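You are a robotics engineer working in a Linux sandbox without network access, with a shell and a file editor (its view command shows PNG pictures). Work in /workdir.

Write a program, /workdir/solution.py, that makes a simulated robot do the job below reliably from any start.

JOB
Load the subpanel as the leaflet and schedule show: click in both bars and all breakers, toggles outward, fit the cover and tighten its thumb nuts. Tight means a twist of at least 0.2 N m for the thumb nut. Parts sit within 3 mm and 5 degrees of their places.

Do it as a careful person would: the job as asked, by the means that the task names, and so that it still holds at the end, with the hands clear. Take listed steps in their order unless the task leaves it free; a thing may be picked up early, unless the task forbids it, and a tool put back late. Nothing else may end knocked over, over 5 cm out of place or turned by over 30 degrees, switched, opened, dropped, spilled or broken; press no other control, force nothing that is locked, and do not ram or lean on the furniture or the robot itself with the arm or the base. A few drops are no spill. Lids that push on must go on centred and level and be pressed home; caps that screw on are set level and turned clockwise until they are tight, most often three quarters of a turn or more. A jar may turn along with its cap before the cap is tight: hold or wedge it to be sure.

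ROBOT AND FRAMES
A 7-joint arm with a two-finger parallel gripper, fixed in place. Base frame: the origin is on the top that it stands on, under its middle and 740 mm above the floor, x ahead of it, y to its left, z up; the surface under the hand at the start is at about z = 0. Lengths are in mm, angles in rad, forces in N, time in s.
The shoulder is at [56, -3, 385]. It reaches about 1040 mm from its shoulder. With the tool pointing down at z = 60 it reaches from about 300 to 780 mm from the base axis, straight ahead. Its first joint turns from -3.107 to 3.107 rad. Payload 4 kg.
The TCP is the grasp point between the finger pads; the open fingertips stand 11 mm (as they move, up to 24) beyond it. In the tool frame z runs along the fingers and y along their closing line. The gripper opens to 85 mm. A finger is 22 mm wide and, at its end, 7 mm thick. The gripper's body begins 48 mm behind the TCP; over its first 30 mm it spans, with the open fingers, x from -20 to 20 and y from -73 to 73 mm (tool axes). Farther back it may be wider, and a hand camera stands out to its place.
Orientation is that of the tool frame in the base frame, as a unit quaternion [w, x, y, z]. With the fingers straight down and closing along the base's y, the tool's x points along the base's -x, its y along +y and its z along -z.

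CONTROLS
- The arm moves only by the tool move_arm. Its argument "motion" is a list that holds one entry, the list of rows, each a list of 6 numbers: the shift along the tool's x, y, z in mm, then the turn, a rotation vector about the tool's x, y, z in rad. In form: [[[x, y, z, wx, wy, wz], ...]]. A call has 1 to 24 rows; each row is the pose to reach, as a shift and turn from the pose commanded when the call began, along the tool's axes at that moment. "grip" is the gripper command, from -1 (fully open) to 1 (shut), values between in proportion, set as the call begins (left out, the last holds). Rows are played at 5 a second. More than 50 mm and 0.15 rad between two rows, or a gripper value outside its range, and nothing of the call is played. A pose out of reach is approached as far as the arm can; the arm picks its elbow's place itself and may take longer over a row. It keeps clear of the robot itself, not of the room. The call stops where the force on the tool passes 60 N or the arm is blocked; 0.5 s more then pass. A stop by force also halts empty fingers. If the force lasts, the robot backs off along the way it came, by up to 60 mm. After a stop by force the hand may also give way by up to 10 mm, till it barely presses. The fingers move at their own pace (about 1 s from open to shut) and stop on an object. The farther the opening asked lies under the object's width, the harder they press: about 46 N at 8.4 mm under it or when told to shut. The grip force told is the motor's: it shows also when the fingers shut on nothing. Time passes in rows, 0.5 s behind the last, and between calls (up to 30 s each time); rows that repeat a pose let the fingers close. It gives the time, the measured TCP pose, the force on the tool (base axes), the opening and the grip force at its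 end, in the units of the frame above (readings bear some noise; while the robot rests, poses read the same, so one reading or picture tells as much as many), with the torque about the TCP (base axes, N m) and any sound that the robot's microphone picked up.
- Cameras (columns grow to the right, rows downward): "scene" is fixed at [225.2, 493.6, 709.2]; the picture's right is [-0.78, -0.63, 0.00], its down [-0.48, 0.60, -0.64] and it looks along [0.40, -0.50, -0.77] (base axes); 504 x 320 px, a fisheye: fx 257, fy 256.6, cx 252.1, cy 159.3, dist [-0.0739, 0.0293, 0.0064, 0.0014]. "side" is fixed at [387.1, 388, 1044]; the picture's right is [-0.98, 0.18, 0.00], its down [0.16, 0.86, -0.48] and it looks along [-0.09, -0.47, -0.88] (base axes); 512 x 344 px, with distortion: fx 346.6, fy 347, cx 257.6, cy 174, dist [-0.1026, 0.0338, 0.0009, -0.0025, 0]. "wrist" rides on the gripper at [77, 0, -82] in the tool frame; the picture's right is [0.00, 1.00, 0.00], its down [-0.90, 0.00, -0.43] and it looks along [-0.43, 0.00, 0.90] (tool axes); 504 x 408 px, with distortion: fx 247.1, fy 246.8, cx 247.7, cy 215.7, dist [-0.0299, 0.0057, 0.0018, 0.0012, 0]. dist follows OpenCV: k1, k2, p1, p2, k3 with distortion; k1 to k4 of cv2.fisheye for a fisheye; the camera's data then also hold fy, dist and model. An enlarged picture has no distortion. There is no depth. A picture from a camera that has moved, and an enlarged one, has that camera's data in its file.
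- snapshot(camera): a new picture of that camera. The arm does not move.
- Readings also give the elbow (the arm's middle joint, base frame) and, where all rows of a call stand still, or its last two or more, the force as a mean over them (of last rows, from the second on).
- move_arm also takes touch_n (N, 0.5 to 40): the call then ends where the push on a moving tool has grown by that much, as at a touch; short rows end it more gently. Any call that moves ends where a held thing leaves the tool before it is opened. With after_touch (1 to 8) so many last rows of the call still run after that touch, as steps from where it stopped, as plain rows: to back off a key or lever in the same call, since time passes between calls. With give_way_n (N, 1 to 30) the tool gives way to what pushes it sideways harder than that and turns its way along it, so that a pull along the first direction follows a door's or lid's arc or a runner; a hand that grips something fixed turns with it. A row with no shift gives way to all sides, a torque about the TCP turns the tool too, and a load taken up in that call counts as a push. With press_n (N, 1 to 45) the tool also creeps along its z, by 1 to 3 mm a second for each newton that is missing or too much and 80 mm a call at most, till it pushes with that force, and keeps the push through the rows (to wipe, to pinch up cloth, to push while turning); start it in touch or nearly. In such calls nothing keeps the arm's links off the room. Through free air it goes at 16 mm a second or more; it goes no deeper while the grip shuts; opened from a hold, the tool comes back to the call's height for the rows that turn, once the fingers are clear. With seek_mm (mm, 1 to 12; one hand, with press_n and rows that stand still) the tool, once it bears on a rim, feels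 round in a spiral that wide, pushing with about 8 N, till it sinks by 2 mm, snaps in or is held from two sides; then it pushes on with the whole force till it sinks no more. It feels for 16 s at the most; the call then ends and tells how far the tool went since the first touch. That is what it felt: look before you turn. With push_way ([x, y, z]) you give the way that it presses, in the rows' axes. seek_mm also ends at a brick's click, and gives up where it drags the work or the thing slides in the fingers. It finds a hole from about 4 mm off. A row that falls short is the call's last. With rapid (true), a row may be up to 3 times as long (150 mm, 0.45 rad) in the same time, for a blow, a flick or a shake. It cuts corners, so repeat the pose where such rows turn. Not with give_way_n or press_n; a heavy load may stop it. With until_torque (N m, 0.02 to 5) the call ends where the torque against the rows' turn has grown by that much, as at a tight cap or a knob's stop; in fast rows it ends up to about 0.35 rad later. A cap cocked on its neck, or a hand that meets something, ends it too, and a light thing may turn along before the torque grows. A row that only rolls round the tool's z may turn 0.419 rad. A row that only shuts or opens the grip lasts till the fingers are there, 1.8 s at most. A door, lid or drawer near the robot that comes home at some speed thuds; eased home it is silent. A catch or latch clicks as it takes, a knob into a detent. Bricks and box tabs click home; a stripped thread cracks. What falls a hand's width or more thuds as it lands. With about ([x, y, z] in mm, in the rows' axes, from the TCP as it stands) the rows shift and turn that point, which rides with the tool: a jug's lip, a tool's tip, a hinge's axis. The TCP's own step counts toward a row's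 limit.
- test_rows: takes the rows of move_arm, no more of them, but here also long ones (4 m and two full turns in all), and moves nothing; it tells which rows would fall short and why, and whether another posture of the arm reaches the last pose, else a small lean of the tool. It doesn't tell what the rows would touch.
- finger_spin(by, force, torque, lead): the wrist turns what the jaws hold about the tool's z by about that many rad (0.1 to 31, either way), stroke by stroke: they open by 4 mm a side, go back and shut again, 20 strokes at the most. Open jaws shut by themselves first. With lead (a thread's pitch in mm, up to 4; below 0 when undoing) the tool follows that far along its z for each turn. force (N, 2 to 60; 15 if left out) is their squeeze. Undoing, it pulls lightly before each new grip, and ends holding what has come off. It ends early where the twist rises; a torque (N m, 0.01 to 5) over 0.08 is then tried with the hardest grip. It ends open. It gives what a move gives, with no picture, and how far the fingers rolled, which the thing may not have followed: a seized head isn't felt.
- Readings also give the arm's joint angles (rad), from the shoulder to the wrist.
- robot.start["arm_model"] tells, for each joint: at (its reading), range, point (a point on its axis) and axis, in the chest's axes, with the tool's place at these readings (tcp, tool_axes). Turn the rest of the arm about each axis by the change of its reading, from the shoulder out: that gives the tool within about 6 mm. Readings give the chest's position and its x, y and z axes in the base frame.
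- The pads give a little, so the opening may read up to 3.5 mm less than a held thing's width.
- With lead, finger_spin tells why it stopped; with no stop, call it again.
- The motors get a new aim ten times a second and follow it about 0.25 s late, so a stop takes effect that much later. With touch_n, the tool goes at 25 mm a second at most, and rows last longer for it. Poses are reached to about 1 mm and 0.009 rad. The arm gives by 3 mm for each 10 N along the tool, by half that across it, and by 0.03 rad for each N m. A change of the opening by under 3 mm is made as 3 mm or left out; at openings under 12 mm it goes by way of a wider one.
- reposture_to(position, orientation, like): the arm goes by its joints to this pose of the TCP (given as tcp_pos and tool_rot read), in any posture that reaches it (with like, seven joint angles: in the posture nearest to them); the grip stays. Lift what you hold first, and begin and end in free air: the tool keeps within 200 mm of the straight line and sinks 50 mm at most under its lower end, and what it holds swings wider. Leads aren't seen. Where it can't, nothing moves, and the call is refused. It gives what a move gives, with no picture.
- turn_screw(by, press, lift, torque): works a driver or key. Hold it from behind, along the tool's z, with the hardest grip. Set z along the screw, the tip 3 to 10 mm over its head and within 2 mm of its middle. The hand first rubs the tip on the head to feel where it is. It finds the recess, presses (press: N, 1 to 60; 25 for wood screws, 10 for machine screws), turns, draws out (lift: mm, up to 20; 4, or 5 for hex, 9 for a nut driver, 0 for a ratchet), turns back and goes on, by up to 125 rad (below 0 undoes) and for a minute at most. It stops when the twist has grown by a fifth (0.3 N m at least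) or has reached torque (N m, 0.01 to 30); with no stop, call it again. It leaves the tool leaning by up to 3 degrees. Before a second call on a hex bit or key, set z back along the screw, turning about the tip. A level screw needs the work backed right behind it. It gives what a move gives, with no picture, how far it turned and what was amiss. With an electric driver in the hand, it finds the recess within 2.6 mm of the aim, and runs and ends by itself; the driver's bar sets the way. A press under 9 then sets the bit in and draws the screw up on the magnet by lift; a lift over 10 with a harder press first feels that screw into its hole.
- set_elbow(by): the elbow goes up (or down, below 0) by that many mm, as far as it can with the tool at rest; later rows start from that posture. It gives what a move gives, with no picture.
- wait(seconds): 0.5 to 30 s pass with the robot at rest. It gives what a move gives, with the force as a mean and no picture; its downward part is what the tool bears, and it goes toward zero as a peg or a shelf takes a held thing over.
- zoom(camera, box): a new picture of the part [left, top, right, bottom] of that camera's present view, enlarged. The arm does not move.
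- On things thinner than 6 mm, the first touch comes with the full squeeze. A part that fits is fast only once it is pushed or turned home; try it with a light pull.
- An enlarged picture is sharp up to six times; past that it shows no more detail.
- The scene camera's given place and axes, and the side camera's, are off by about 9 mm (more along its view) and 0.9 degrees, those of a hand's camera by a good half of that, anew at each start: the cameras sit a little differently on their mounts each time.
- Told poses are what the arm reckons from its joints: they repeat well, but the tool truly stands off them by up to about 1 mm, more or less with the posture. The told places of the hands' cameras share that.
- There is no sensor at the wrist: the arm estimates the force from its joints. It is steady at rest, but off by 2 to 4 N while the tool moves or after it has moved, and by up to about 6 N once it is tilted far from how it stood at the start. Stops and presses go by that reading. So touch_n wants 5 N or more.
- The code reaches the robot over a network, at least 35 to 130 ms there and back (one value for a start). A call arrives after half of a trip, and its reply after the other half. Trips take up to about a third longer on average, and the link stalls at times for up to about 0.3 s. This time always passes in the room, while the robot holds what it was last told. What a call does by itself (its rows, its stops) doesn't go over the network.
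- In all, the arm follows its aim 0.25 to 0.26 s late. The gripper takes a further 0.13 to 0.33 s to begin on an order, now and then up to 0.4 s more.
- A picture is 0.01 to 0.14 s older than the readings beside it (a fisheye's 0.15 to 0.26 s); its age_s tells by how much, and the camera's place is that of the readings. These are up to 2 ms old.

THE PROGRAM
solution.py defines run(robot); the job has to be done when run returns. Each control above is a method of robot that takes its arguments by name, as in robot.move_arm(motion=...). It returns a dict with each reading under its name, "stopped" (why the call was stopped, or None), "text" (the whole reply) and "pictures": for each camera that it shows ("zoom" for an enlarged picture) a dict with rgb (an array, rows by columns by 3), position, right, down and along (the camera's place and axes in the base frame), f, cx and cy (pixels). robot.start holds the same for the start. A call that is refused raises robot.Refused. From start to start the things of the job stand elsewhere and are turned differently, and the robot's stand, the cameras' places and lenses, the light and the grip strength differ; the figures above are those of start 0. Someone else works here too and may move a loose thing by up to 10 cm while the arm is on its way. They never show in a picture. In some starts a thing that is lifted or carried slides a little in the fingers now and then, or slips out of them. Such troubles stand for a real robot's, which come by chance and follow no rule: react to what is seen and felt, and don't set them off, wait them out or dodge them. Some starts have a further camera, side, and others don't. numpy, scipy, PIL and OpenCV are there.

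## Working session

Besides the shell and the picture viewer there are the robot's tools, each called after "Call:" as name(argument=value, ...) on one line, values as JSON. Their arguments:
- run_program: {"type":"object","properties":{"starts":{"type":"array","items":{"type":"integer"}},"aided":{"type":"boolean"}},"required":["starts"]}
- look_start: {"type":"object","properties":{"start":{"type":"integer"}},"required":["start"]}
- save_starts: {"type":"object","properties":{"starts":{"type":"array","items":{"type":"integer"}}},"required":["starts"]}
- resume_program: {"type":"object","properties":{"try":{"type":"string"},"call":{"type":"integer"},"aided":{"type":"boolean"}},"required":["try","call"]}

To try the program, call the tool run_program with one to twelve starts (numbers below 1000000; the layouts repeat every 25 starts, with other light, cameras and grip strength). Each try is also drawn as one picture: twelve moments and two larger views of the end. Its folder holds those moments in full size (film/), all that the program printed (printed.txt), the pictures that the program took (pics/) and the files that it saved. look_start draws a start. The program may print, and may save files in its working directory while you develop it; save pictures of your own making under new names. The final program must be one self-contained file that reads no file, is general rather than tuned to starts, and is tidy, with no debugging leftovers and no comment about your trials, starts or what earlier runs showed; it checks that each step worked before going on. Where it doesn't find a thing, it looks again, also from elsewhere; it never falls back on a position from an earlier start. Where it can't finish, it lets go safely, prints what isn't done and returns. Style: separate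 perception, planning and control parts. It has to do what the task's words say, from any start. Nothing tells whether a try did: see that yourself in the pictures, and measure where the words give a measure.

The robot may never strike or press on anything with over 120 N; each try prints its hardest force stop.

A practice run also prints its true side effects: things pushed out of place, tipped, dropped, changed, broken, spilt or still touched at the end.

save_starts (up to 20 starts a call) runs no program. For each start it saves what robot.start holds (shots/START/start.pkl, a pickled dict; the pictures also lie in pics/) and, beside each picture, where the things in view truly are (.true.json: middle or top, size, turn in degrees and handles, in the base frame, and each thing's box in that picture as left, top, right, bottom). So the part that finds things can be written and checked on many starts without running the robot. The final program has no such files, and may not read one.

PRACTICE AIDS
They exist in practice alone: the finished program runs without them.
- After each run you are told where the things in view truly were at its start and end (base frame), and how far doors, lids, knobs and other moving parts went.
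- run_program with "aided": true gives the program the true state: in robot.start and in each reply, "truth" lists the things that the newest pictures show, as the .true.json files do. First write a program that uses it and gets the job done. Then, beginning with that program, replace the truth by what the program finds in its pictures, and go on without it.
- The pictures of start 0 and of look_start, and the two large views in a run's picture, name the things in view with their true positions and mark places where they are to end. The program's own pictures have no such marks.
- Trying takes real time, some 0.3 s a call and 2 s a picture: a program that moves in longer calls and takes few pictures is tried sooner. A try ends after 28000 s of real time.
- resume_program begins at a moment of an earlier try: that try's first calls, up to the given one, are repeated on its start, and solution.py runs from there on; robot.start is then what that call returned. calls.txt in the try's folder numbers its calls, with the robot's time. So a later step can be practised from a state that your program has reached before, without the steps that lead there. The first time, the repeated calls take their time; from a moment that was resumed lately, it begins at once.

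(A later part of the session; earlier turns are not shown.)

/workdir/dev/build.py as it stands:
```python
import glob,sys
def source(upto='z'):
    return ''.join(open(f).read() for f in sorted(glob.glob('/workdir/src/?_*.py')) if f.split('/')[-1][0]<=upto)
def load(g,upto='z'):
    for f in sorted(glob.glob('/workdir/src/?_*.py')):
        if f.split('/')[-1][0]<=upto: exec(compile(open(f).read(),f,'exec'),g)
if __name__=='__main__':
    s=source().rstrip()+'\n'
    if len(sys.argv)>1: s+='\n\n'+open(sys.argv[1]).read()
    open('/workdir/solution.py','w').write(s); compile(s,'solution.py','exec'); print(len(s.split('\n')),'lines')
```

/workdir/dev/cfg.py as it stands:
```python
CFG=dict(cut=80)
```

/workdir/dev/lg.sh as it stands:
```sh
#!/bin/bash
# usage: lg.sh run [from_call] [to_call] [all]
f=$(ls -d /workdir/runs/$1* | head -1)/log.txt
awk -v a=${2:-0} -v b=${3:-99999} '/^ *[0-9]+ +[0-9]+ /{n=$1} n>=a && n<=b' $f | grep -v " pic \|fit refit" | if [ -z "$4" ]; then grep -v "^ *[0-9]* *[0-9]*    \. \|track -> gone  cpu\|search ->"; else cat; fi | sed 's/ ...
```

```bash
cd /workdir && sed -n 150,466p src/d_search.py
```

```text
        return [each.pose for each in sorted(found, key=lambda each: -each.score)]


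def space_marks(shape, rest):
    """What a slanting shape shows from above: points on its edges and then on its faces, and the ways
    that the edges face."""
    def thinned(points, share):
        return np.unique(np.rint(points[:, :2] / (share * shape.radius)), axis=0, return_index=True)[1]

    eye, tangents = shape.middle + 5000 * rest[2, :3], shape.tangents @ rest[:3, :3].T
    seen = shape.outline & (abs(tangents[:, 2]) < 0.75)
    seen &= ~shape.body.grown(-0.15).hide(shape.sharp + 0.5 * rest[2, :3], eye)
    edges = apply(rest, shape.points[seen])
    faces = np.vstack([shape.body.faces(share)[0] for share in (0.25, 0.5, 0.75)])
    faces = apply(rest, faces[~shape.body.hide(faces, eye)])
    faces = faces[np.linalg.norm((faces[:, None] - edges)[..., :2], axis=2).min(1) > 5]
    some = thinned(edges, 0.16)
    return np.vstack([edges[some], faces[thinned(faces, 0.2)]]), np.arctan2(tangents[:, 0], -tangents[:, 1])[seen][some]


def shown_share(view, shape, pose, blockers):
    return view.shows(apply(pose, shape.points[::len(shape.points) // 30 + 1]) + 0.5 * Z, blockers).mean()


def covered(view, points, blockers):
    """Tells round which points on the table a picture shows enough to find a part there."""
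    framed = np.all([view.shows(points + 30 * heading(angle), Boxes()) for angle in range(0, 360, 90)], axis=0)
    return framed & view.shows(points, blockers) & (unit(view.eye - points)[:, 2] > 0.72)


def best_views(views, shape, pose, blockers, count=3):
    """The pictures that show most of a thing, and most sharply."""
    worth = np.array([shown_share(view, shape, pose, blockers) ** 2 / view.grain(pose[:3, 3]) for view in views])
    return [views[i] for i in np.argsort(-worth)[:count] if worth[i] > 0.15 * worth.max()]


def face_shades(boxes, share, solids, views, steepest=-0.5):
    """The shades that pictures show on the faces of some boxes; `steepest` leaves out upright faces."""
    points, normals = boxes.faces(share)
    shades = [np.zeros((0, 3))]
    for view in views:
        facing = points[((unit(view.eye - points) * normals).sum(1) > 0.35) & (normals[:, 2] > steepest)]
        shades.append(shade(view.colours(facing[view.shows(facing, solids)])))
    return np.vstack(shades)


def breaker_misfits(model, pose, views, blockers, table):
    """How badly the colours of body and toggle suit each kind of breaker of this width."""
    boxes = model.shape.body.at(pose)
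    body = face_shades(boxes[:2], 0.6, boxes + blockers, views, steepest=0.5)
    toggle = np.vstack([face_shades(boxes[2:3], share, boxes + blockers, views) for share in (0.45, 0.7)])
    toggle = toggle[np.argsort(toggle[:, 0])[:len(toggle) // 2]]        # the lighter half may be its numerals
    misfits = {}
    for kind in (kind for kind in KINDS if kind.model is model):
        misfits[kind] = abs(np.median(body[:, 0]) - table[0] - kind.lightness) if len(body) else 0.5
        if len(body) and len(toggle):
            seen, due = np.array([np.median(toggle, 0) - np.median(body, 0), kind.toggle]) * [0.4, 1, 2]
            misfits[kind] += np.linalg.norm(seen - due * np.clip(seen @ due / (due @ due), 0.6, 1.6))
        else:
            misfits[kind] += 0.25
    return misfits


def screw_evidence(shape, pose, views, blockers):
    """Above 0 where the pictures show screws on the bar's top or a plain bottom, below 0 for the opposite."""
    along = np.arange(5 - shape.high[1], shape.high[1] - 5, 0.5).reshape(-1, 20)
    evidence = 0.0
    for view, (height, sign) in itertools.product(views, ((17.6, 1), (-0.2, -1))):
        points = apply(pose, along[..., None] * Y + height * Z)
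        slant = sign * unit(view.eye - points[:, 10]) @ pose[:3, 2]
        usable = (slant > 0.3) & (view.grain(points[0, 0]) < 2.2 * slant)
        usable &= view.shows(points[:, 0], blockers) & view.shows(points[:, -1], blockers)
        if usable.sum() >= 3:
            profile = shade(view.colours(points[usable])).mean(0)
            ripple = np.linalg.norm(np.fft.rfft(profile, axis=0)[1:4]) / 10
            evidence += sign * np.clip(np.log(ripple / 0.025), -1, 1)
    return evidence


@dataclass(eq=False)
class Part:
    model: Model
    pose: np.ndarray
    score: float = 0.0
    misfits: dict = field(default_factory=dict)     # how badly it suits each kind
    grain: float = np.inf                           # mm per pixel in the sharpest picture of it
    screws: float = 0.0                             # how clearly a bar's screws were seen

    @property
    def kind(self):
        return min(self.misfits, key=self.misfits.get)

    @property
    def sharp(self):
        return self.grain < (1.5 if self.model is PLATE else 1.0)

    @property
    def certain(self):
        """Whether it was seen so well that no other kind comes near, nor is a bar's top in doubt."""
        best, second, *_ = *sorted(self.misfits.values()), np.inf
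        return self.score > SURE and second > best + 0.15 and (self.model not in BARS or self.screws > 0.8)

    @property
    def lodged(self):
        """Whether it lies on or against something, and not flat on the table."""
        return abs(self.pose[2, :3]).max() < 0.999 or self.body.corners()[:, 2].min() > 3.5

    @property
    def middle(self):
        return apply(self.pose, self.model.shape.middle)

    @property
    def body(self):
        return self.model.shape.body.at(self.pose)

    @property
    def hull(self):
        """The body, with the cover counted as one block."""
        return box(145, 125, (0, 18)).at(self.pose) if self.model is PLATE else self.body


def leading(guesses):
    """The guesses that are promising and not far behind a rival at the same spot."""
    middles, scores = np.array([guess.middle[:2] for guess in guesses]), np.array([guess.score for guess in guesses])
    return [guess for guess, middle in zip(guesses, middles)
            if guess.score > max(0.3, scores[np.linalg.norm(middles - middle, axis=1) < 25].max() - 0.12)]


def judge(model, guess, views, blockers, table):
    """Fits a part near the guess. But for its toggle, a breaker has the same outline either way round."""
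    views = best_views(views, model.shape, guess, blockers)
    yaws = (0, 180) if model in BREAKERS else (0,)
    return max((score_part(model, guess @ turn(Z, yaw), views, blockers, table) for yaw in yaws),
               key=lambda part: part.score)


def score_part(model, guess, views, blockers, table):
    """The part that fits near the guess, scored by its edges and its colours."""
    shape = model.shape
    found = fit(shape, guess, views, FLAT, 5, blockers)
    if model is KNOB:       # only its collar tells which way up a nut lies, and from above that may show faintly
        other = fit(shape, found.pose @ NUT_OVER, views, FLAT, 5, blockers)
        found = other if other.weight > (1 - 0.25 * found.pose[2, 2]) * found.weight + 20 else found
    part = Part(model, found.pose, misfits={kind: 0.0 for kind in KINDS if kind.model is model})
    shades = face_shades(part.body[:2] if model in BREAKERS else part.body, 0.7, part.body + blockers, views)
    if found.score > 0.2 and len(shades):
        tint = [0, 1, model is KNOB] if len(shape.warm) else [0, -1, 0]     # brass that glares turns yellow
        tinted = (shades - table) @ tint > 0.08
        part.score = found.score * min(1, found.seen / 0.2) * min(1, tinted.mean() / 0.7)
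        part.grain = min(view.grain(part.middle) for view in views)
    if part.score and model in BREAKERS:
        part.misfits = breaker_misfits(model, part.pose, views, blockers, table)
        part.score -= 0.25 * min(part.misfits[part.kind], 0.8)
    if part.score and model in BARS:
        part.screws = screw_evidence(shape, part.pose, views, blockers)
        if part.screws < 0:
            part.pose, part.screws = part.pose @ about(8.5 * Z, turn(Y, 180)), -part.screws
    return part


class Scene:
    """What is known of the worktop: the panel, the boards behind it, and the parts."""
    FAMILIES = ((PLATE,), BREAKERS, (LONG,), (SHORT,), (KNOB,))

    def __init__(self, table):
        self.table = table
        self.panel, self.boards = None, {}
        self.loose, self.fitted = [], []
        self.vanished = []      # parts that were no longer where they had been seen

    def fixtures(self):
        return solid(STAND, FENCE.at(self.panel), *(shape.body.at(pose) for shape, pose in self.boards.items()))

    def solids(self, without=None):
        """Everything that is known to be there; `without` is a part, or a model for all of its parts."""
        parts = [part.body for part in self.loose + self.fitted if without not in (part, part.model)]
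        return solid(self.fixtures(), *parts, PANEL.body.at(self.panel))

    def assembly(self):
        """The shape of the panel with the bars and the breakers that are in it."""
        parts = solid(*(part.body for part in self.fitted if part.model in BARS + BREAKERS)).at(inverse(self.panel))
        return Shape(PANEL.body + parts, step=7, bevel=0.35, drawn=PANEL.drawn + parts)

    def count_fitted(self, part, seat):
        part.pose = seat
        self.loose.remove(part)
        self.fitted.append(part)

    def move_panel(self, pose):
        """Takes over a newer sighting of the panel, which stays flat on the table."""
        pose = flattened(pose)
        for part in self.fitted:
            part.pose = pose @ inverse(self.panel) @ part.pose
        self.panel = pose

    def region(self):
        corners = box(630, (-400, 440), 0).at(self.panel).corners()
        return np.maximum(corners.min(0)[:2], REACH[0]), np.minimum(corners.max(0)[:2], REACH[1])

    def ground(self):
        """Points all over the part of the worktop where something may lie within reach."""
        points = apply(self.panel, [(x, y, 10) for x in range(-600, 601, 40) for y in range(-340, 421, 40)])
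        taken = (self.fixtures() + PANEL_HULL.at(self.panel)).distance(points).min(0) < 15
        return points[~taken & (np.linalg.norm((points - SHOULDER)[:, :2], axis=1) < 900)]

    def candidates(self, kind, doubtful):
        """The loose parts that are of this kind, or may be for all that was seen of them."""
        family = next(family for family in self.FAMILIES if kind.model in family)
        return [part for part in self.loose
                if part.kind is kind or part.model in family and (doubtful or not part.sharp)]

    def panel_guesses(self, views):
        return [found.pose for found in PlanMap(views, self.table, *REACH, 5.0).match(PANEL, SAME, 3)]

    def find_boards(self, views):
        """Looks for the leaflet and the schedule, which stand behind the panel and face its front."""
        guesses = [self.panel @ shift(x, y, 0) for x in range(-500, 501, 40) for y in range(200, 321, 40)]
        self.boards = {}
        for shape in (LEAFLET, SCHEDULE_BOARD):
            blockers = self.fixtures() + PANEL_HULL.at(self.panel)
            fits = [fit(shape, guess, best_views(views, shape, guess, blockers, 2), FLAT, 30, blockers)
                    for guess, gap in zip(guesses, shape.body.gaps(guesses, blockers)) if gap > -15]
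            found = max(fits, key=lambda each: each.weight, default=Fit(SAME))
            if found.score > 0.35:
                self.boards[shape] = found.pose

    def track(self, views):
        """Refits the loose parts in view, and drops those that are no longer there."""
        for part in self.loose:
            blockers = self.solids(without=part)
            if max(shown_share(view, part.model.shape, part.pose, blockers) for view in views) > 0.75:
                now = judge(part.model, part.pose, views, blockers, self.table)
                if now.score > LIKELY and now.grain < 1.5 * part.grain:
                    vars(part).update(vars(now))
                elif now.score < UNLIKELY:
                    self.vanished.append(part)
        self.loose = [part for part in self.loose if part not in self.vanished]

    def search(self, views, low, high, models, thorough=False):
        """Adds the parts of these models that the pictures show in a region, or corrects them.
        A thorough search also tries the places and the ways to lie that only a fall brings about."""
        fixed, plan = self.fixtures() + PANEL_HULL.at(self.panel), None
        for family in self.FAMILIES:
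            if not any(model in models and self.due(model) for model in family):
                continue
            if PLATE in family:
                self.search_map(PlanMap(views, self.table, low, high, 5.0, fixed), family, thorough)
            else:
                plan = plan or PlanMap(views, self.table, low, high, 3.0, fixed if thorough else fixed + self.cover())
                self.search_map(plan, family, thorough)
        for model in MODELS:
            if sum(part.model is model and part.score > SURE for part in self.loose) >= self.due(model):
                self.loose = [part for part in self.loose if part.model is not model or part.score > SURE]

    def search_space(self, views, low, high, place, needed):
        """Adds and returns a part for this place that lies anyhow on or against the known things, if there is one.
        The cover is taken to lie handle up, and nuts don't count against it, for its labels can pass for them."""
        def refit(pose):
            return fit(shape, fit(shape, pose, views, ANY_WAY, 5, solids).pose, views, ANY_WAY, 3, solids)

        def rests(poses, leeway):
            upright = (poses[..., 2, 2] > 0) | (model is not PLATE)
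            return upright & (abs(shape.body.gaps(poses, solids + TABLE)) < leeway)

        model, shape = place.kind.model, place.kind.model.shape
        solids = self.solids(without=KNOB if model is PLATE else None)
        solids = solids[solids.distance((low + high)[None] / 2)[:, 0] < np.linalg.norm(high - low)]
        space = SpaceMap(views, self.table, low, high, max(3.0, shape.radius / 25), solids)
        guesses = np.array(space.match(shape)[:3000])
        guesses = [*guesses[rests(guesses, 8)][:120], *place.seats(self.panel)[:2]]
        fits = sorted(map(refit, guesses), key=lambda each: -each.weight)[:10]
        fits += [refit(each.pose @ about(shape.middle, turn(axis, 180))) for each in fits for axis in (X, Y, Z)]
        found = max((each for each in fits if rests(each.pose, 3.5)), key=lambda each: each.weight, default=Fit(SAME))
        needed = 0.6 if model is PLATE else needed      # the open panel has the cover's outline too
        if found.score > needed and (part := score_part(model, found.pose, views, solids, self.table)).score > UNLIKELY:
            self.loose = [other for other in self.loose if part.body.gaps(SAME, other.body)[0] > -5] + [part]
            return part
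        return None

    def due(self, model):
        """How many parts of this model are still to be fitted."""
        return sum(place.kind.model is model for place in PLACES) - sum(part.model is model for part in self.fitted)

    def cover(self):
        return solid(*(part.hull for part in self.loose if part.model is PLATE))

    def search_map(self, plan, family, thorough):
        guesses = [Part(model, found.pose, found.score) for model in family
                   for rest in model.rests(model.lying + model.fallen * thorough)
                   for found in plan.match(model.shape, rest, 20 if family is BREAKERS else 6)]
        rivals = {}
        for guess in leading([guess for guess in guesses if guess.body.gaps(SAME, plan.blockers)[0] > -7]):
            beside = [part.body for part in self.loose if part.body.gaps(SAME, guess.body)[0] > -4]
            part = judge(guess.model, guess.pose, plan.views, solid(plan.blockers, *beside), self.table)
            rivals[part] = np.clip(guess.score - LIKELY, 0, 0.17) * (family is BREAKERS)
        for part in sorted(rivals, key=lambda rival: -rival.score):
            on_cover = part.model is not PLATE and part.body.gaps(SAME, self.cover())[0] < -3
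            needed = SURE if on_cover else LIKELY - rivals[part]        # less where the plan speaks strongly for it
            if part.score > needed and part.body.gaps(SAME, plan.blockers)[0] > -3:
                self.admit(replace(part, pose=shift(2 * on_cover * Z) @ part.pose))

    def admit(self, part):
        """Takes a sighting in, unless it overlaps a part that is better founded."""
        def merit(sighting):
            return sighting.score * {LONG: 0.6, SHORT: 0.6, KNOB: 0.45}.get(sighting.model, 1)

        clashes = [other for other in self.loose if part.body.gaps(SAME, other.body)[0] < -4
                   or part.model is other.model is PLATE]
        if all(merit(part) > merit(other) and part.grain < 1.5 * other.grain for other in clashes):
            self.loose = [other for other in self.loose if other not in clashes] + [part]


SURE, LIKELY, UNLIKELY = 0.5, 0.33, 0.2     # scores
PLAINLY, FAINTLY = 0.47, 0.4                # scores at which a part that may lie anyhow counts as seen
REACH = (-450, -950), (950, 950)
```

```bash
cd /workdir && W=170 dev/lg.sh 071_start100057 154 330 | head -120
```

```text
 154 383 fill ===== 1 ground bar right holder
 154 383 inspect <ground ba [488 -14 7] -x s=0.57 g=0.5 scr=0.0>
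 158 387 track -> gone <range bre [ 557 -162 25] +y s=0.29 g=0.4 mis=0.53/1.06> cpu=0.1
 160 392 track -> gone <range bre [ 557 -162 25] +y s=0.29 g=0.4 mis=0.53/1.06> cpu=0.1
 162 394 track -> gone <range bre [ 557 -162 25] +y s=0.29 g=0.4 mis=0.53/1.06> cpu=0.1
 162 394 inspect -> <ground ba [487 -13 7] +x s=0.73 g=0.2 scr=1.1> cpu=4.1
 162 394 pick_up <ground ba [487 -13 7] +x s=0.73 g=0.2 scr=1.1>
 165 401 fit confirm s=0.73 seen=0.96 [ 0.1 -0.3 0.5 -0. -0. 0.1]
 165 401 fit confirm s=0.55 seen=0.81 [ 0.3 -0.2 0. 0.1 -0. 0. ]
 165 401 fit confirm s=0.57 seen=0.88 [ 0.1 -0. 0. 0. -0. 0. ]
 165 401 fit confirm s=0.59 seen=0.95 [ 0.1 -0.1 0. -0. -0. 0.1]
 165 401 fit confirm s=0.56 seen=0.96 [ 0.3 -0.5 0. -0.1 0. 0.1]
 165 401 fit confirm s=0.50 seen=0.93 [ 0.3 -0.7 0. -0.2 0. 0.1]
 165 401 fit confirm s=0.46 seen=0.88 [ 0.4 -0.9 0. -0.2 0. 0. ]
 171 409 SETBACK it slipped out of the fingers
 171 409 PRINT ground bar, right holder: it slipped out of the fingers; trying again
 171 409 recover 
 175 414 track -> gone <range bre [ 557 -162 25] +y s=0.29 g=0.4 mis=0.53/1.06> cpu=0.0
 175 414 inspect <ground ba [486 -14 9] +z s=0.57 g=1.3 scr=1.0>
 178 422 track -> gone <range bre [ 557 -162 25] +y s=0.29 g=0.4 mis=0.53/1.06> cpu=0.1
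 180 431 track -> gone <range bre [ 557 -162 25] +y s=0.29 g=0.4 mis=0.53/1.06> cpu=0.1
 180 431 inspect -> <ground ba [484 -14 7] -x s=0.67 g=0.2 scr=1.0> cpu=5.0
 180 431 pick_up <ground ba [484 -14 7] -x s=0.67 g=0.2 scr=1.0>
 183 438 fit confirm s=0.73 seen=0.97 [-0.2 -0.1 0.3 -0.1 0. 0.1]
 183 438 fit confirm s=0.44 seen=0.89 [ 0. 0. 0. -0.1 -0. 0. ]
 183 438 fit confirm s=0.49 seen=0.94 [-0.3 0.6 0.1 0.2 0. 0.1]
 183 438 fit confirm s=0.53 seen=0.97 [-0.2 0.4 0.1 0.2 -0. 0.1]
 183 438 fit confirm s=0.57 seen=0.97 [ 0.1 -0.3 0. -0. 0. 0. ]
 183 438 fit confirm s=0.56 seen=0.89 [ 0.1 -0.3 -0. -0. 0. 0. ]
 183 438 fit confirm s=0.53 seen=0.82 [ 0.1 -0.4 0. 0.1 0. 0. ]
 188 445 pick_up -> w=18 tilt=30 cpu=2.2
 193 457 in_hand s=0.78 seen=0.39 w=204 [ 0.4 -0.4 0.7 0.1 0. -0. ] 
 193 457 carry -> place=False tilt=60 cpu=1.4
 193 457 set_down 
 195 462 let_go snaps=1 pops=0
 197 464 pick_up <ground ba [ 551 -159 45] +y s=0.67 g=0.2 scr=1.0>
 202 475 fit confirm s=0.85 seen=0.89 [-0.5 -0.6 -0.9 0. 0.1 0.1]
 202 475 fit confirm s=0.63 seen=1.01 [-0.2 -0.1 -0.1 -0. 0.9 0. ]
 202 475 fit confirm s=0.65 seen=1.14 [-0.2 -0.1 -0.1 -0. 0.9 0.1]
 202 475 fit confirm s=0.70 seen=0.91 [-0.1 -0.2 -0.2 -0. 0.5 0. ]
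 202 475 fit confirm s=0.75 seen=0.89 [-0.1 -0.2 -0.3 -0. 0.3 0. ]
 202 475 fit confirm s=0.73 seen=0.79 [-0.1 -0.2 -0.3 0. 0.2 0. ]
 202 475 fit confirm s=0.68 seen=0.71 [-0.1 -0.2 -0.3 0. 0.3 0. ]
 207 481 pick_up -> w=14 tilt=30 cpu=1.2
 210 487 in_hand s=0.73 seen=0.65 w=213 [ 0.3 -0.2 -0.8 -0. 0. 0. ] 
 210 487 carry -> place=False tilt=30 cpu=1.3
 210 487 set_down 
 212 492 let_go snaps=1 pops=0
 214 494 pick_up <ground ba [ 470 -100 45] +y s=0.67 g=0.2 scr=1.0>
 221 517 fit confirm s=0.81 seen=0.96 [ 0.1 -0.5 2.1 0. 0.3 -0. ]
 221 517 fit confirm s=0.55 seen=0.86 [ 0.2 -0.1 -0.1 0. -0.5 -0. ]
 221 517 fit confirm s=0.58 seen=0.97 [ 0.1 -0.2 -0.1 0. -0.2 -0. ]
 221 517 fit confirm s=0.68 seen=0.97 [ 0.1 -0.3 -0.2 0. -0.2 -0. ]
 221 517 fit confirm s=0.67 seen=0.97 [ 0.1 -0.4 -0.2 0. -0.3 -0. ]
 221 517 fit confirm s=0.66 seen=0.86 [ 0.1 -0.5 -0.3 0. -0.4 0. ]
 221 517 fit confirm s=0.63 seen=0.78 [ 0.2 -0.5 -0.3 0. -0.6 0. ]
 226 524 pick_up -> w=14 tilt=75 cpu=2.1
 229 530 SETBACK it slipped out of the fingers
 229 530 PRINT ground bar, right holder: it slipped out of the fingers; trying again
 229 530 recover 
 233 536 track -> gone <range bre [ 557 -162 25] +y s=0.29 g=0.4 mis=0.53/1.06> cpu=0.1
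 233 536 inspect <ground ba [374 -37 7] -x s=0.86 g=1.4 scr=0.0>
 238 554 track -> gone <range bre [ 557 -162 25] +y s=0.29 g=0.4 mis=0.53/1.06> cpu=0.1
 240 561 track -> gone <range bre [ 557 -162 25] +y s=0.29 g=0.4 mis=0.53/1.06> cpu=0.1
 240 561 inspect -> <ground ba [375 -37 7] +x s=0.55 g=0.3 scr=1.0> cpu=5.3
 240 561 pick_up <ground ba [375 -37 7] +x s=0.55 g=0.3 scr=1.0>
 244 574 fit confirm s=0.65 seen=1.16 [ 0.2 0.3 -1.1 0.3 -0. -0.1]
 244 574 fit confirm s=0.42 seen=0.96 [ 0.1 0.4 -0. -0.2 0. -0. ]
 244 574 fit confirm s=0.47 seen=1.02 [ 0.1 0.3 -0. -0.1 0. -0. ]
 244 574 fit confirm s=0.50 seen=1.11 [ 0.1 0.2 -0. -0. 0. -0.1]
 244 574 fit confirm s=0.52 seen=1.16 [ 0.1 -0.1 0. 0.1 -0. -0.1]
 244 574 fit confirm s=0.49 seen=1.12 [ 0. -0.2 0. 0.2 -0. -0. ]
 244 574 fit confirm s=0.45 seen=1.06 [ 0.2 0. 0. 0.2 -0. -0. ]
 249 580 pick_up -> w=18 tilt=33 cpu=4.9
 253 589 carry -> place=False tilt=61 cpu=0.1
 253 589 set_down 
 255 593 let_go snaps=1 pops=0
 257 595 inspect <ground ba [ 471 -120 45] +y s=0.55 g=0.3 scr=1.0>
 260 598 track -> gone <range bre [ 557 -162 25] +y s=0.29 g=0.4 mis=0.53/1.06> <ground ba [ 471 -120 45] +y s=0.55 g=0.3 scr=1.0> cpu=0.0
 260 598 inspect -> None cpu=6.3
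 260 598 tour 
 302 675 track -> gone <range bre [ 557 -162 25] +y s=0.29 g=0.4 mis=0.53/1.06> <ground ba [ 471 -120 45] +y s=0.55 g=0.3 scr=1.0> cpu=1.5
 302 675 tour 
```

```bash
cd /workdir && grep -n "class Grip" src/b_things.py; sed -n '/^class Grip/,/^KINDS/p' src/b_things.py | head -190
```

```text
167:class Grip:
class Grip:
    pose: np.ndarray        # of the tool, in the part's frame
    width: float
    drawback: float = 0.0
    firm: bool = True       # whether the part can be pressed home by it
    play: float = 0.0       # how much wider the part may come to lie askew between the pads

    def opening(self, in_panel=False):
        """How far the fingers stand open to come to the part and to leave it."""
        return int(min(self.width + max(6 if in_panel else 12, self.play + 7), FULL_OPENING))


def pinches(closing, width, toward_hand, tip, drawback=0.0, firm=True):
    """The two grips, one for each side of the camera, that put the fingertips' middle at `tip`."""
    return [Grip(frame(tip + fingertip(width) * toward_hand, side * np.cross(closing, toward_hand), -toward_hand),
                 width, drawback, firm) for side in (1, -1)]


def sine_cosine(degrees):
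    return np.sin(np.radians(degrees)), np.cos(np.radians(degrees))


def breaker_grips(shape):
    """By the ends of the raised block, either within its width, to go in beside a neighbour, or
    clear of the table when it lies on its side; or else by the body or a shoulder."""
    half, grips = shape.high[1], pinches(X, 42, Z, 45.7 * Z)
    for side, angle in itertools.product((-1, 1), (8, 15, 22, 30, 37)):
        sin, cos = sine_cosine(angle)
        across = min(0, half - 1.7 - 11 * cos - 12.3 * sin / cos)
        grips += pinches(X, 42, side * sin * Y + cos * Z, side * across * Y + (45.7 + 11 * sin) * Z, 0.5 * sin * cos)
    for side, angle in itertools.product((-1, 1), range(0, 136, 15)):
        sin, cos = sine_cosine(angle)
        across = max(3.5 - half + 11 * abs(cos), half - 25)
        if 15 <= angle <= 105:
            tip = side * across * Y + (45.7 + 11 * sin + 1.3 * max(0, -cos) * (half - across)) * Z
            grips += pinches(X, 42, side * sin * Y + cos * Z, tip, 0.5 * abs(cos))
        grips += pinches(X, 76, side * sin * Y + cos * Z, side * across * Y + 26 * Z, 0.8, False)
        grips += pinches(Y, 2 * half, side * sin * X + cos * Z, 12 * side * sin * X + (26 + 10 * cos) * Z, 0.8, False)
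    for side, end, angle in itertools.product((-1, 1), (-1, 1), range(0, 76, 15)):
        sin, cos = sine_cosine(angle)
        tip = end * (23 + 11 * cos) * X + side * max(3.5 - half + 11 * sin, half - 25) * Y + 22 * Z
        grips += pinches(Z, 44, end * sin * X + side * cos * Y, tip, 1.2, False)
    return grips


def bar_grips(shape):
    """By the sides, which fits into the holder, or by top and bottom."""
    grips, end = [], shape.high[1] - 12
    for angle, along in itertools.product(range(-60, 61, 15), (-end, -16, 0, 16, end)):
        sin, cos = sine_cosine(angle)
        rise, drawback = 11 * abs(sin), 0.6 * sin ** 2 + abs(along) / 40
        grips += pinches(X, 14, sin * Y + cos * Z, (along - 4 * sin) * Y + (4.5 + rise) * Z, drawback, abs(along) < 20)
        for side in (-1, 1):
            tip = (along - 4 * sin) * Y + side * (rise - 4.5) * X + 9 * Z
            grips += pinches(Z, 18, sin * Y + side * cos * X, tip, drawback, False)
    return grips


def tilted_grips(width, height, tilts, yaws, lead=4):
    """Grips from above across x, the fingertips' lowest corner at this height. The more they are tilted,
    the farther past the middle they reach, by `lead`."""
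    grips = []
    for tilt, yaw in itertools.product(tilts, yaws):
        (sin, cos), spin = sine_cosine(tilt), turn(Z, yaw)
        tip = -np.clip(lead * sin, -7, 7) * Y + (height + 11 * abs(sin)) * Z
        grips += pinches(apply(spin, X), width, apply(spin, sin * Y + cos * Z), apply(spin, tip), 2 * sin ** 2)
    return grips


def nut_grips():
    """Across its flats, from either end. The most tilted ones turn it over, by way of standing it on its rim."""
    def family(height, tilts):
        return [grip for tilt in (0, *tilts, *np.negative(tilts))
                for grip in tilted_grips(25, height, [tilt], range(0, 180, 30), max(4, abs(tilt) / 11))]

    return family(4, (10, 20, 30, 38, 45, 60, 90)) + [
        replace(grip, pose=NUT_OVER @ grip.pose, firm=False) for grip in family(2.8, (20, 55, 65))]


@dataclass(eq=False)
class Model:
    """A shape of part, with the ways that it can be gripped, lie on the table, and be turned in its place."""
    shape: Shape
    grips: list
    hover: float                # how far over its place it is held to be measured
    yaws: tuple = (0,)
    lying: tuple = (SAME,)      # how it may be found
    fallen: tuple = ()          # how else it may lie after a fall
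    parked: tuple = (SAME,)     # how it may be set down
    lookalikes: tuple = ()      # moves after which it looks much the same

    def rests(self, tips):
        return [resting(self.shape, tip) for tip in tips]


ON_SIDE, ON_END, OVER = (turn(X, 90), turn(X, -90)), (turn(Y, 90), turn(Y, -90)), turn(X, 180)
NUT_OVER = about(NUT.middle, OVER)
ONE_POLE, TWO_POLE = (Model(shape, breaker_grips(shape), 76, (0,), (SAME, *ON_SIDE), ON_END, (SAME, *ON_SIDE),
                            (turn(Z, 180),)) for shape in (SINGLE, DOUBLE))
LONG, SHORT = (Model(shape, bar_grips(shape), 45, (0, 180), (SAME, turn(Y, 90)), (), (SAME, *ON_END, *ON_SIDE),
                     [shift(k * SCREW_PITCH * Y) for k in (-3, -2, -1, 1, 2, 3)]) for shape in (LONG_BAR, SHORT_BAR))
PLATE = Model(COVER, tilted_grips(16, 4.5, range(-40, 41, 10), [0]), 32, (0, 180))
KNOB = Model(NUT, nut_grips(), 42, range(0, 360, 30), (SAME,), (ON_SIDE[0],), (SAME, OVER, *ON_SIDE, *ON_END),
             (NUT_OVER,))
BREAKERS, BARS = (ONE_POLE, TWO_POLE), (LONG, SHORT)
MODELS = (PLATE, *BREAKERS, *BARS, KNOB)


@dataclass(eq=False)
class Kind:
    """A kind of part. Breakers differ in how light the body is against the table, and in the
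    toggle's shade against the body."""
    name: str
    model: Model
    lightness: float = None
    toggle: tuple = None


DRYER = Kind('dryer breaker', TWO_POLE, -0.55, (0.12, -0.05, 0.3))
RANGE = Kind('range breaker', TWO_POLE, 0.13, (-0.32, 0.97, -0.04))
FIFTEEN = Kind('15 A breaker', ONE_POLE, -0.55, (0.21, -0.49, -0.08))
TWENTY = Kind('20 A breaker', ONE_POLE, 0.13, (-0.45, 0.74, -0.29))
GROUND_FAULT = Kind('ground fault breaker', ONE_POLE, 0.5, (-1.3, 0.0, 0.0))
ARC_FAULT = Kind('arc fault breaker', ONE_POLE, 0.5, (-0.76, -0.14, -0.23))
NEUTRAL_BAR, GROUND_BAR = Kind('neutral bar', LONG), Kind('ground bar', SHORT)
PANEL_COVER, THUMB_NUT = Kind('cover', PLATE), Kind('thumb nut', KNOB)
KINDS = [DRYER, RANGE, FIFTEEN, TWENTY, GROUND_FAULT, ARC_FAULT, NEUTRAL_BAR, GROUND_BAR, PANEL_COVER, THUMB_NUT]
```

```bash
cd /workdir && sed -n 1,100p src/d_search.py
```

```text
# ======================================================================================
# Perception: searching the table for things
# ======================================================================================

def shade(rgb):
    """Lightness, warmth (red over blue) and greenness of colours, each on a log scale."""
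    return np.log(np.asarray(rgb, np.float32) + 8) @ np.float32([[1 / 3, 1, -0.5], [1 / 3, 0, 1], [1 / 3, -1, -0.5]])


def table_shade(views):
    """The shade of the wooden top, which makes up the warmer part of the ground round the robot."""
    ground = np.array([radius * heading(angle) for radius in range(200, 600, 20) for angle in range(-90, 90, 3)])
    shades = np.vstack([shade(view.colours(ground[view.shows(ground, Boxes())])) for view in views])
    return np.median(shades[shades[:, 1] > np.percentile(shades[:, 1], 45)], axis=0)


class PlanMap:
    """The edges and tints that several pictures agree on, as seen from straight above, level by level."""
    WAYS = 12
    GREY, NOT_GREY, WARM, NOT_WARM = range(WAYS, WAYS + 4)

    def __init__(self, views, table, low, high, cell, blockers=Boxes()):
        self.views, self.table, self.blockers = views, table, blockers
        self.low, self.cell = np.array(low[:2], float), cell
        self.size = ((np.array(high[:2]) - self.low) / cell).astype(int) // 4 * 4
        self.levels = {}

    def layer(self, view, height):
        """One picture laid flat at this height: edge directions (as doubled angles), warmth and weight."""
        columns, rows = ((np.arange(n // 4) * 4 + 1.5) * self.cell + start for n, start in zip(self.size, self.low))
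        points = np.stack(np.meshgrid(columns, rows, height), -1)[:, :, 0]
        steepness = unit(view.eye - points)[..., 2]
        usable = view.frames(points, 6) & (steepness > 0.55)
        if not usable.any():
            return 0.0
        usable[usable] = ~(view.fingers.grown(3) + self.blockers).hide(points[usable], view.eye)
        weight = cv2.erode((usable * steepness ** 4).astype(np.float32), np.ones((2, 2)))
        pixels, weight = (cv2.resize(a.astype(np.float32), self.size) for a in (view.project(points), weight))
        per_cell = self.cell * view.focal[0] / (view.eye[2] - height)
        flat = view.sample(cv2.GaussianBlur(view.tone, (0, 0), 0.4 * per_cell), pixels)
        dx, dy = cv2.Sobel(flat, -1, 1, 0, scale=1 / 8), cv2.Sobel(flat, -1, 0, 1, scale=1 / 8)
        xx, yy, xy = (cv2.transform(a * b, np.ones((1, 3))) for a, b in ((dx, dx), (dy, dy), (dx, dy)))
        energy = xx + yy + 0.45 ** 2
        warmth = 2 * np.log(flat[..., 0] / flat[..., 2]) - self.table[1]
        return np.stack([(xx - yy) / energy, 2 * xy / energy, warmth, np.ones_like(xx)]) * weight

    def level(self, height):
        """Votes (up to 100) in each cell for an edge facing each of the ways, and for the tints."""
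        if height not in self.levels:
            total = np.zeros((4, *self.size[::-1]), np.float32)
            for view in self.views:
                total += self.layer(view, height)
            cos, sin, warmth, sure = total / (total[3] + 0.03)
            doubled = 2 * np.pi * np.arange(self.WAYS) / self.WAYS
            edges = [np.maximum(cos * np.cos(a) + sin * np.sin(a), -0.2) for a in doubled]
            grey, warm = (np.clip(10 * sign * warmth - 1.4, -1, 1) * sure for sign in (-1, 1))
            self.levels[height] = [(100 * image).astype(np.int16) for image in edges + [grey, -grey, warm, -warm]]
        return self.levels[height]

    def match(self, shape, rest, count):
        """The most likely poses of a shape that rests like this."""
        points, facing, tint = plan_marks(shape, rest)
        levels = [self.level(int(round(z / 8) * 8)) for z in points[:, 2]]
        radius = np.linalg.norm(points[:, :2], axis=1).max()
        pad = int(radius / self.cell) + 2
        padded = {id(level): [np.pad(image, pad) for image in level] for level in {id(l): l for l in levels}.values()}
        width, depth = self.size
        best, best_yaw = np.zeros((depth, width), np.int16), np.zeros((depth, width), np.float32)
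        for yaw in np.arange(-180, 180, np.degrees(1.5 * self.cell / radius)):
            cells = np.rint(apply(turn(Z, yaw), points)[:, :2] / self.cell).astype(int) + pad
            ways = np.rint((facing + np.radians(yaw)) / np.pi * self.WAYS).astype(int) % self.WAYS
            votes = np.zeros_like(best)
            for level, channel, (u, v) in zip(levels, np.where(tint, tint, ways), cells):
                votes += padded[id(level)][channel][v:v + depth, u:u + width]
            best_yaw[votes > best] = yaw
            np.maximum(best, votes, out=best)
        found = []
        for _ in range(count):
            v, u = np.unravel_index(best.argmax(), best.shape)
            if best[v, u] < 15 * len(points):
                break
            pose = shift(*(self.low + self.cell * np.array([u, v])), 0) @ turn(Z, best_yaw[v, u]) @ rest
            found.append(Fit(pose, best[v, u] / 100 / len(points)))
            cv2.circle(best, (int(u), int(v)), int(max(0.3 * radius, 12) / self.cell), 0, -1)
        return found


def plan_marks(shape, rest):
    """What a resting shape shows from above: points, with the way that the edge there faces or
    else the tint to be found there. Points just round the shape are to show the table."""
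    def some(rows, count):
        return np.resize(dice.permutation(rows), (count * bool(len(rows)), 5))

    dice = np.random.default_rng(0)
    points, tangents = apply(rest, shape.points), shape.tangents @ rest[:3, :3].T
    upper = shape.outline & (abs(tangents[:, 2]) < 0.1) & (points[:, 2] > 1)
    for side in range(0, 360, 90):
        eye = apply(inverse(rest), 5000 * Z + 100 * heading(side))
        upper &= ~shape.body.grown(-0.15).hide(shape.sharp + 0.5 * rest[2, :3], eye)
    marks = [some(np.column_stack([points, np.arctan2(tangents[:, 0], -tangents[:, 1]), 0 * upper])[upper], 96)]
```

```bash
cd /workdir && cat dev/d.py | head -80; ls runs/071_start100057 | head -20; ls runs/071_start100057/*.pkl | wc -l; cat dev/harness.py | head -150
```

```text
import sys,pickle,glob,json,time; sys.path.insert(0,'/workdir/dev')
import build; build.load(globals())
from layouts import things as truth_things
np.set_printoptions(precision=2,suppress=True,linewidth=200)
STARTS=sorted(int(d.split('/')[-1]) for d in glob.glob('/workdir/data/*'))
def LV(f,mount=np.eye(4)):
    p=pickle.load(open(f if f.endswith('.pkl') else f+'.pkl','rb')); T=np.eye(4); T[:3,:3]=p['rot'];T[:3,3]=p['tcp']
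    v=View(p,frame(p['position'],np.array(p['right']),p['along']),p['opening'],mount); v.read=T; return v
def views(s,pat,mount=np.eye(4)): return [LV(f,mount) for f in sorted(glob.glob(f'/workdir/data/{s}/{pat}.pkl'))]
def true_pose(s,name):
    t=[t for t in truth_things(s) if t['name']==name][0]; return shift(*t['centre'][:2],0)@turn(Z,t['yaw'])
def canvas(v,k=2,gain=1.0): return np.clip(cv2.resize(v.rgb[:,:,::-1],None,fx=k,fy=k,interpolation=cv2.INTER_CUBIC)*gain,0,255).astype(np.uint8)
def dots(im,v,P,col=(0,255,0),r=0):
    k=im.shape[1]/v.size[0]
    for u,w in np.round((v.project(P)+.5)*k-.5).astype(int):
        if 0<=u<im.shape[1] and 0<=w<im.shape[0]: im[max(w-r,0):w+r+1,max(u-r,0):u+r+1]=col
def draw(im,v,shape,pose,col=(0,255,0),r=0):
    ok=~shape.body.grown(-.15).hide(shape.sharp,apply(inverse(pose),v.eye)); dots(im,v,apply(pose,shape.points[ok]),col,r)
def wire(im,v,B,col=(0,255,255)):
    C=B.corners().reshape(-1,8,3)
    for c in C:
        for i in range(8):
            for b in (1,2,4):
                if not i&b: dots(im,v,np.linspace(c[i],c[i|b],int(np.linalg.norm(c[i]-c[i|b])*2)+2),col)
def mosaic(ims,nc,out='/workdir/tmp/m.png'):
    h=max(i.shape[0] for i in ims);w=max(i.shape[1] for i in ims); ims=[cv2.copyMakeBorder(i,0,h-i.shape[0],0,w-i.shape[1],0) for i in ims]
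    while len(ims)%nc: ims.append(ims[0]*0)
    cv2.imwrite(out,np.vstack([np.hstack(ims[i:i+nc]) for i in range(0,len(ims),nc)]))
def show6(T): return np.r_[T[:3,3],np.degrees(rotvec(T))]
def unpack(d): return d and Part(MODELS[d['model']], d['pose'], d['score'], {KINDS[k]: v for k, v in d['misfits'].items()}, d['grain'], d['screws'])
def load_scene(d):
    if not d: return None
    sc = Scene(d['table']); sc.panel = d['panel']; sc.boards = {(LEAFLET, SCHEDULE_BOARD)[k]: v for k, v in d['boards'].items()}
    sc.loose = [unpack(p) for p in d['loose']]; sc.fitted = [unpack(p) for p in d['fitted']]; return sc
def RD(run): return sorted(glob.glob(f"/workdir/runs/{run}*"),key=len)[0]
def RV(run,n,mount=None):
    p=pickle.load(open(f'{RD(run)}/v{n:04d}.pkl','rb')); p['rgb']=cv2.imdecode(p['jpg'],1)[:,:,::-1].copy()
    v=View(p,p['told'],p['opening'],p['mount'] if mount is None else mount); v.d=p; v.n=n; v.scene=load_scene(p['scene']); v.part=unpack(p['part']); return v
def RVS(run,a=0,b=9999,mount=None): return [RV(run,n,mount) for n in sorted(int(f[-8:-4]) for f in glob.glob(RD(run)+'/v*.pkl')) if a<=n<=b]
def RS(run,k):
    st=pickle.load(open(f'{RD(run)}/state{k:02d}.pkl','rb')); return load_scene(st['scene']),st
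def desc(p):
    if p is None: return 'None'
    up = 'xyz'[abs(p.pose[2, :3]).argmax()]; up = ('+' if p.pose[2, 'xyz'.index(up)] > 0 else '-') + up
    m = sorted(p.misfits.values())
    return f"<{p.kind.name[:9]} {p.middle.round().astype(int)} {up} s={p.score:.2f} g={p.grain:.1f}" + (f" mis={m[0]:.2f}/{m[1]:.2f}" if len(m) > 1 else f" scr={p.screws:.1f}" if p.model in BARS else '') + '>'
def overlay(v,sc,k=2,gain=1.0):
    im=canvas(v,k,gain)
    for p in sc.loose+sc.fitted: draw(im,v,p.model.shape,p.pose,(0,255,0) if p in sc.loose else (255,255,0))
    return im
calls.txt
film
film.png
log.txt
pics
printed.txt
solution.py
state00.pkl
state01.pkl
v0000.pkl
v0003.pkl
v0005.pkl
v0007.pkl
v0009.pkl
v0011.pkl
v0013.pkl
v0016.pkl
v0019.pkl
v0022.pkl
v0024.pkl
203
CFG = {}
exec(open('/workdir/dev/cfg.py').read())
_run = run
DEV = dict(calls=0, t=0.0, pic=0, depth=0)
def s6(T): return np.r_[T[:3, 3], np.degrees(rotvec(T))].round(1)
def log(*a): LOG.write(f"{DEV['calls']:4d} {DEV['t']:6.0f} " + ' '.join(str(x) for x in a) + '\n')
class Spy:
    def __init__(s, robot): s._r = robot; s.start = robot.start; s.Refused = robot.Refused
    def __getattr__(s, name):
        f = getattr(s._r, name)
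        def call(**kw):
            try: r = f(**kw)
            except s.Refused as e: log('REFUSED', name, e); raise
            DEV['calls'] += 1; DEV['t'] = r.get('time', DEV['t'])
            if 'truth' in r: DEV['truth'] = r['truth']
            if 'tcp_pos' in r and name not in ('snapshot', 'zoom'):
                extra = [l[:170] for l in r['text'].split('\n') if not l.startswith(('time', 'tcp_pos', 'tool_rot', 'ft_force', 'torque', 'opening', 'finger_force', 'joint', 'elbow', 'chest', 'mean f', 'stops so far'))]
                extra = [l.replace('out of reach, approached as far as the arm can:','OOR').replace("the force on the tool changed by as much as was asked; the commanded pose now lies on the row's line, as far along as the tool got", 'touch') for l in extra]
                o = {k: (np.round(v, 2) if k != 'push_way' else '') for k, v in kw.items() if k != 'motion'}
                log('   .', name if name != 'move_arm' else len(kw['motion'][0]), *[f'{k}={v}' for k, v in o.items()], 'p', np.array(r['tcp_pos']), 'F', np.array(r['ft_force']), 'Tz', r['torque'][2], 'op', r['opening'], 'q', np.array(r['joint angles']).round(1), 'el', round(r['elbow'][2]), *extra)
            return r
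        return call
def pack(p): return dict(model=MODELS.index(p.model), pose=p.pose, score=p.score, misfits={KINDS.index(k): v for k, v in p.misfits.items()}, grain=p.grain, screws=p.screws)
def unpack(d): return Part(MODELS[d['model']], d['pose'], d['score'], {KINDS[k]: v for k, v in d['misfits'].items()}, d['grain'], d['screws'])
def dump_scene(sc):
    return sc and dict(table=sc.table, panel=sc.panel, boards={(0 if k is LEAFLET else 1): v for k, v in sc.boards.items()}, loose=[pack(p) for p in sc.loose], fitted=[pack(p) for p in sc.fitted])
def load_scene(d):
    sc = Scene(d['table']); sc.panel = d['panel']; sc.boards = {(LEAFLET, SCHEDULE_BOARD)[k]: v for k, v in d['boards'].items()}
    sc.loose = [unpack(p) for p in d['loose']]; sc.fitted = [unpack(p) for p in d['fitted']]; return sc
def desc(p, sc=None):
    if p is None: return 'None'
    up = 'xyz'[abs(p.pose[2, :3]).argmax()]; up = ('+' if p.pose[2, 'xyz'.index(up)] > 0 else '-') + up
    m = sorted(p.misfits.values())
    return f"<{p.kind.name[:9]} {p.middle.round().astype(int)} {up} s={p.score:.2f} g={p.grain:.1f}" + (f" mis={m[0]:.2f}/{m[1]:.2f}" if len(m) > 1 else f" scr={p.screws:.1f}" if p.model in BARS else '') + '>'
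def wrap(cls, name, before=None, after=None):
    f = getattr(cls, name)
    def g(self, *a, **k):
        if before: log(name, before(self, *a, **k))
        t = time.process_time(); r = f(self, *a, **k)
        if after: log(name, '->', after(self, r, *a, **k), f'cpu={time.process_time() - t:.1f}')
        return r
    setattr(cls, name, g)
def install_spies():
    global fit
    view0 = Arm.view
    def view(self, picture):
        v = view0(self, picture); n = DEV['calls']; v.n = n
        d = {k: x for k, x in picture.items() if k != 'rgb'}; job = DEV.get('job')
        d.update(jpg=cv2.imencode('.jpg', picture['rgb'][:, :, ::-1], [cv2.IMWRITE_JPEG_QUALITY, 96, cv2.IMWRITE_JPEG_SAMPLING_FACTOR, cv2.IMWRITE_JPEG_SAMPLING_FACTOR_444])[1], told=v.told, opening=self.opening, mount=self.mount, truth=DEV.get('truth'),
                 held=self.held and (self.held.pose, self.held.width), scene=job and dump_scene(job.scene), part=job and job.part and pack(job.part), step=DEV.get('step'))
        pickle.dump(d, open(f'v{n:04d}.pkl', 'wb')); log('   pic', 'zoom' if 'dist' not in picture else 'wide'); return v
    Arm.view = view
    fit0 = fit
    def fit(shape, pose, views, ways, reach, blockers=Boxes()):
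        r = fit0(shape, pose, views, ways, reach, blockers); who = sys._getframe(1).f_code.co_name
        if who not in ('judge', 'score_part', 'fit_in_hand', 'sight_panel', 'find_boards', 'refit', '<listcomp>', '<genexpr>'): log('   fit', who, f's={r.score:.2f} seen={r.seen:.2f}', s6(inverse(pose) @ r.pose))
        return r
    global fit_in_hand, calibrate, sight_panel
    cal0, sp0 = calibrate, sight_panel
    def calibrate(s):
        r = cal0(s); log('   cal', len(s), s6(r[0]), s6(r[1])); return r
    def sight_panel(g, v, *a):
        r = sp0(g, v, *a); log('   sight', f's={r.score:.2f} seen={r.seen:.2f}', s6(inverse(g) @ r.pose)); return r
    fih = fit_in_hand
    def fit_in_hand(shape, grip, up, view, blockers):
        r, slid = fih(shape, grip, up, view, blockers); pose = view.tool @ inverse(grip.pose)
        log('   in_hand', f's={r.score:.2f} seen={r.seen:.2f} w={r.weight:.0f}', s6(shift(-shape.middle) @ inverse(pose) @ r.pose @ shift(shape.middle)), 'SLID' * bool(slid)); return r, slid
    def save(self, place):
        k = PLACES.index(place); DEV['step'] = k
        pickle.dump(dict(scene=dump_scene(self.scene), mount=self.arm.mount, offs=self.arm.offsets, lens=self.arm.lens_picture, calls=DEV['calls']), open(f'state{k:02d}.pkl', 'wb'))
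        if k >= CFG.get('stop', 99): raise Missing('dev stop')
        return f'===== {k} {place.kind.name} {place.where}'
    wrap(Job, 'fill', save)
    wrap(Scout, 'survey', None, lambda s, r: f'{len(s.scene.boards)} boards\n' + '\n'.join(desc(p) for p in s.scene.loose))
    wrap(Scout, 'measure_panel', None, lambda s, r, *a: (r, s6(s.arm.mount), r and s6(s.scene.panel)))
    wrap(Scout, 'inspect', lambda s, p, *a: desc(p), lambda s, r, *a: desc(r))
    wrap(Scout, 'tour', lambda s, *a: '')
    wrap(Scene, 'track', None, lambda s, r, v: 'gone ' + ' '.join(desc(p) for p in s.vanished[-2:]))
    wrap(Scene, 'search', None, lambda s, r, *a, **k: len(s.loose))
    tilt = lambda T: round(np.degrees(np.arccos(np.clip(-T[2, 2], -1, 1))))
    wrap(Job, 'pick_up', lambda s, p, *a: desc(p), lambda s, r, *a: f'w={s.arm.held.width:.0f} tilt={tilt(s.arm.tool)}')
    wrap(Job, 'carry', None, lambda s, r, *a: f'place={r[1]} tilt={tilt(s.arm.tool)}')
    wrap(Job, 'twist', None, lambda s, r, nut, g, length, od: f'{r} len={length} od={od} z={s.arm.tool[2,3]:.1f}')
    for n in ('drag', 'doubt_neighbours'): wrap(Job, n, lambda s, p: desc(p), lambda s, r, p: (desc(p), len(s.scene.loose)))
    for n in ('set_down', 'install', 'recover'): wrap(Job, n, lambda s, *a: '')
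    wrap(Job, 'let_go', lambda s, *a, **k: f'snaps={s.arm.snaps} pops={s.arm.pops}')
    err0 = Setback.__init__
    def err(self, *a):
        if a and a[0] != 'there is no clear route': log('SETBACK', *a)
        else: log('   noroute')
        err0(self, *a)
    Setback.__init__ = err
def run(robot):
    global LOG
    globals()['print'] = lambda *a: (log('PRINT', *a), sys.stdout.write(' '.join(map(str, a))[:CFG.get('cut', 150)] + '\n'))
    LOG = open('log.txt', 'w', buffering=1); install_spies(); t0 = time.time()
    init0 = Job.__init__
    def init(self, arm): init0(self, arm); DEV['job'] = self; arm.lens_picture = robot.start['pictures']['wrist']
    Job.__init__ = init
    if 'resume' in CFG:
        def when(folder, k): return next(float(l.split()[1]) for l in open(f'/workdir/runs/{folder}/log.txt') if f'fill ===== {k} ' in l)
        folder, k = min(CFG['resume'], key=lambda c: abs(when(*c) - robot.start['time'])); st = pickle.load(open(f'/workdir/runs/{folder}/state{k:02d}.pkl', 'rb')); DEV['calls'] = st['calls']
        robot.start['pictures'] = {'wrist': st['lens']}
        def survey(self): self.scene = load_scene(st['scene']); self.arm.mount = st['mount']; self.arm.offsets = np.zeros((0, 7)) if isinstance(st['offs'], list) else st['offs']
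        Scout.survey = survey
        fill0 = Job.complete; Job.complete = lambda self, place: fill0(self, place) if PLACES.index(place) >= k else None
    if 'offset' in CFG:
        lower0 = Job.lower; rng = np.random.default_rng(1)
        Job.lower = lambda self, target, *a: lower0(self, shift(CFG['offset'] * (self.part.model is not KNOB) * heading(rng.uniform(0, 360))) @ target, *a)
    if 'resume' in CFG: globals().update(folder=folder, k=k)
    if 'extra' in CFG: exec(open(CFG['extra']).read(), globals())
    if 'skip' in CFG:
        fill1 = Job.complete; Job.complete = lambda self, place: fill1(self, place) if PLACES.index(place) not in CFG['skip'] else None
    try: _run(Spy(robot))
    except Exception: log(traceback.format_exc()); print('CRASH', traceback.format_exc()[-500:])
    print(f"step {DEV.get('step')} t={DEV['t']:.0f} real={time.time() - t0:.0f}")
```

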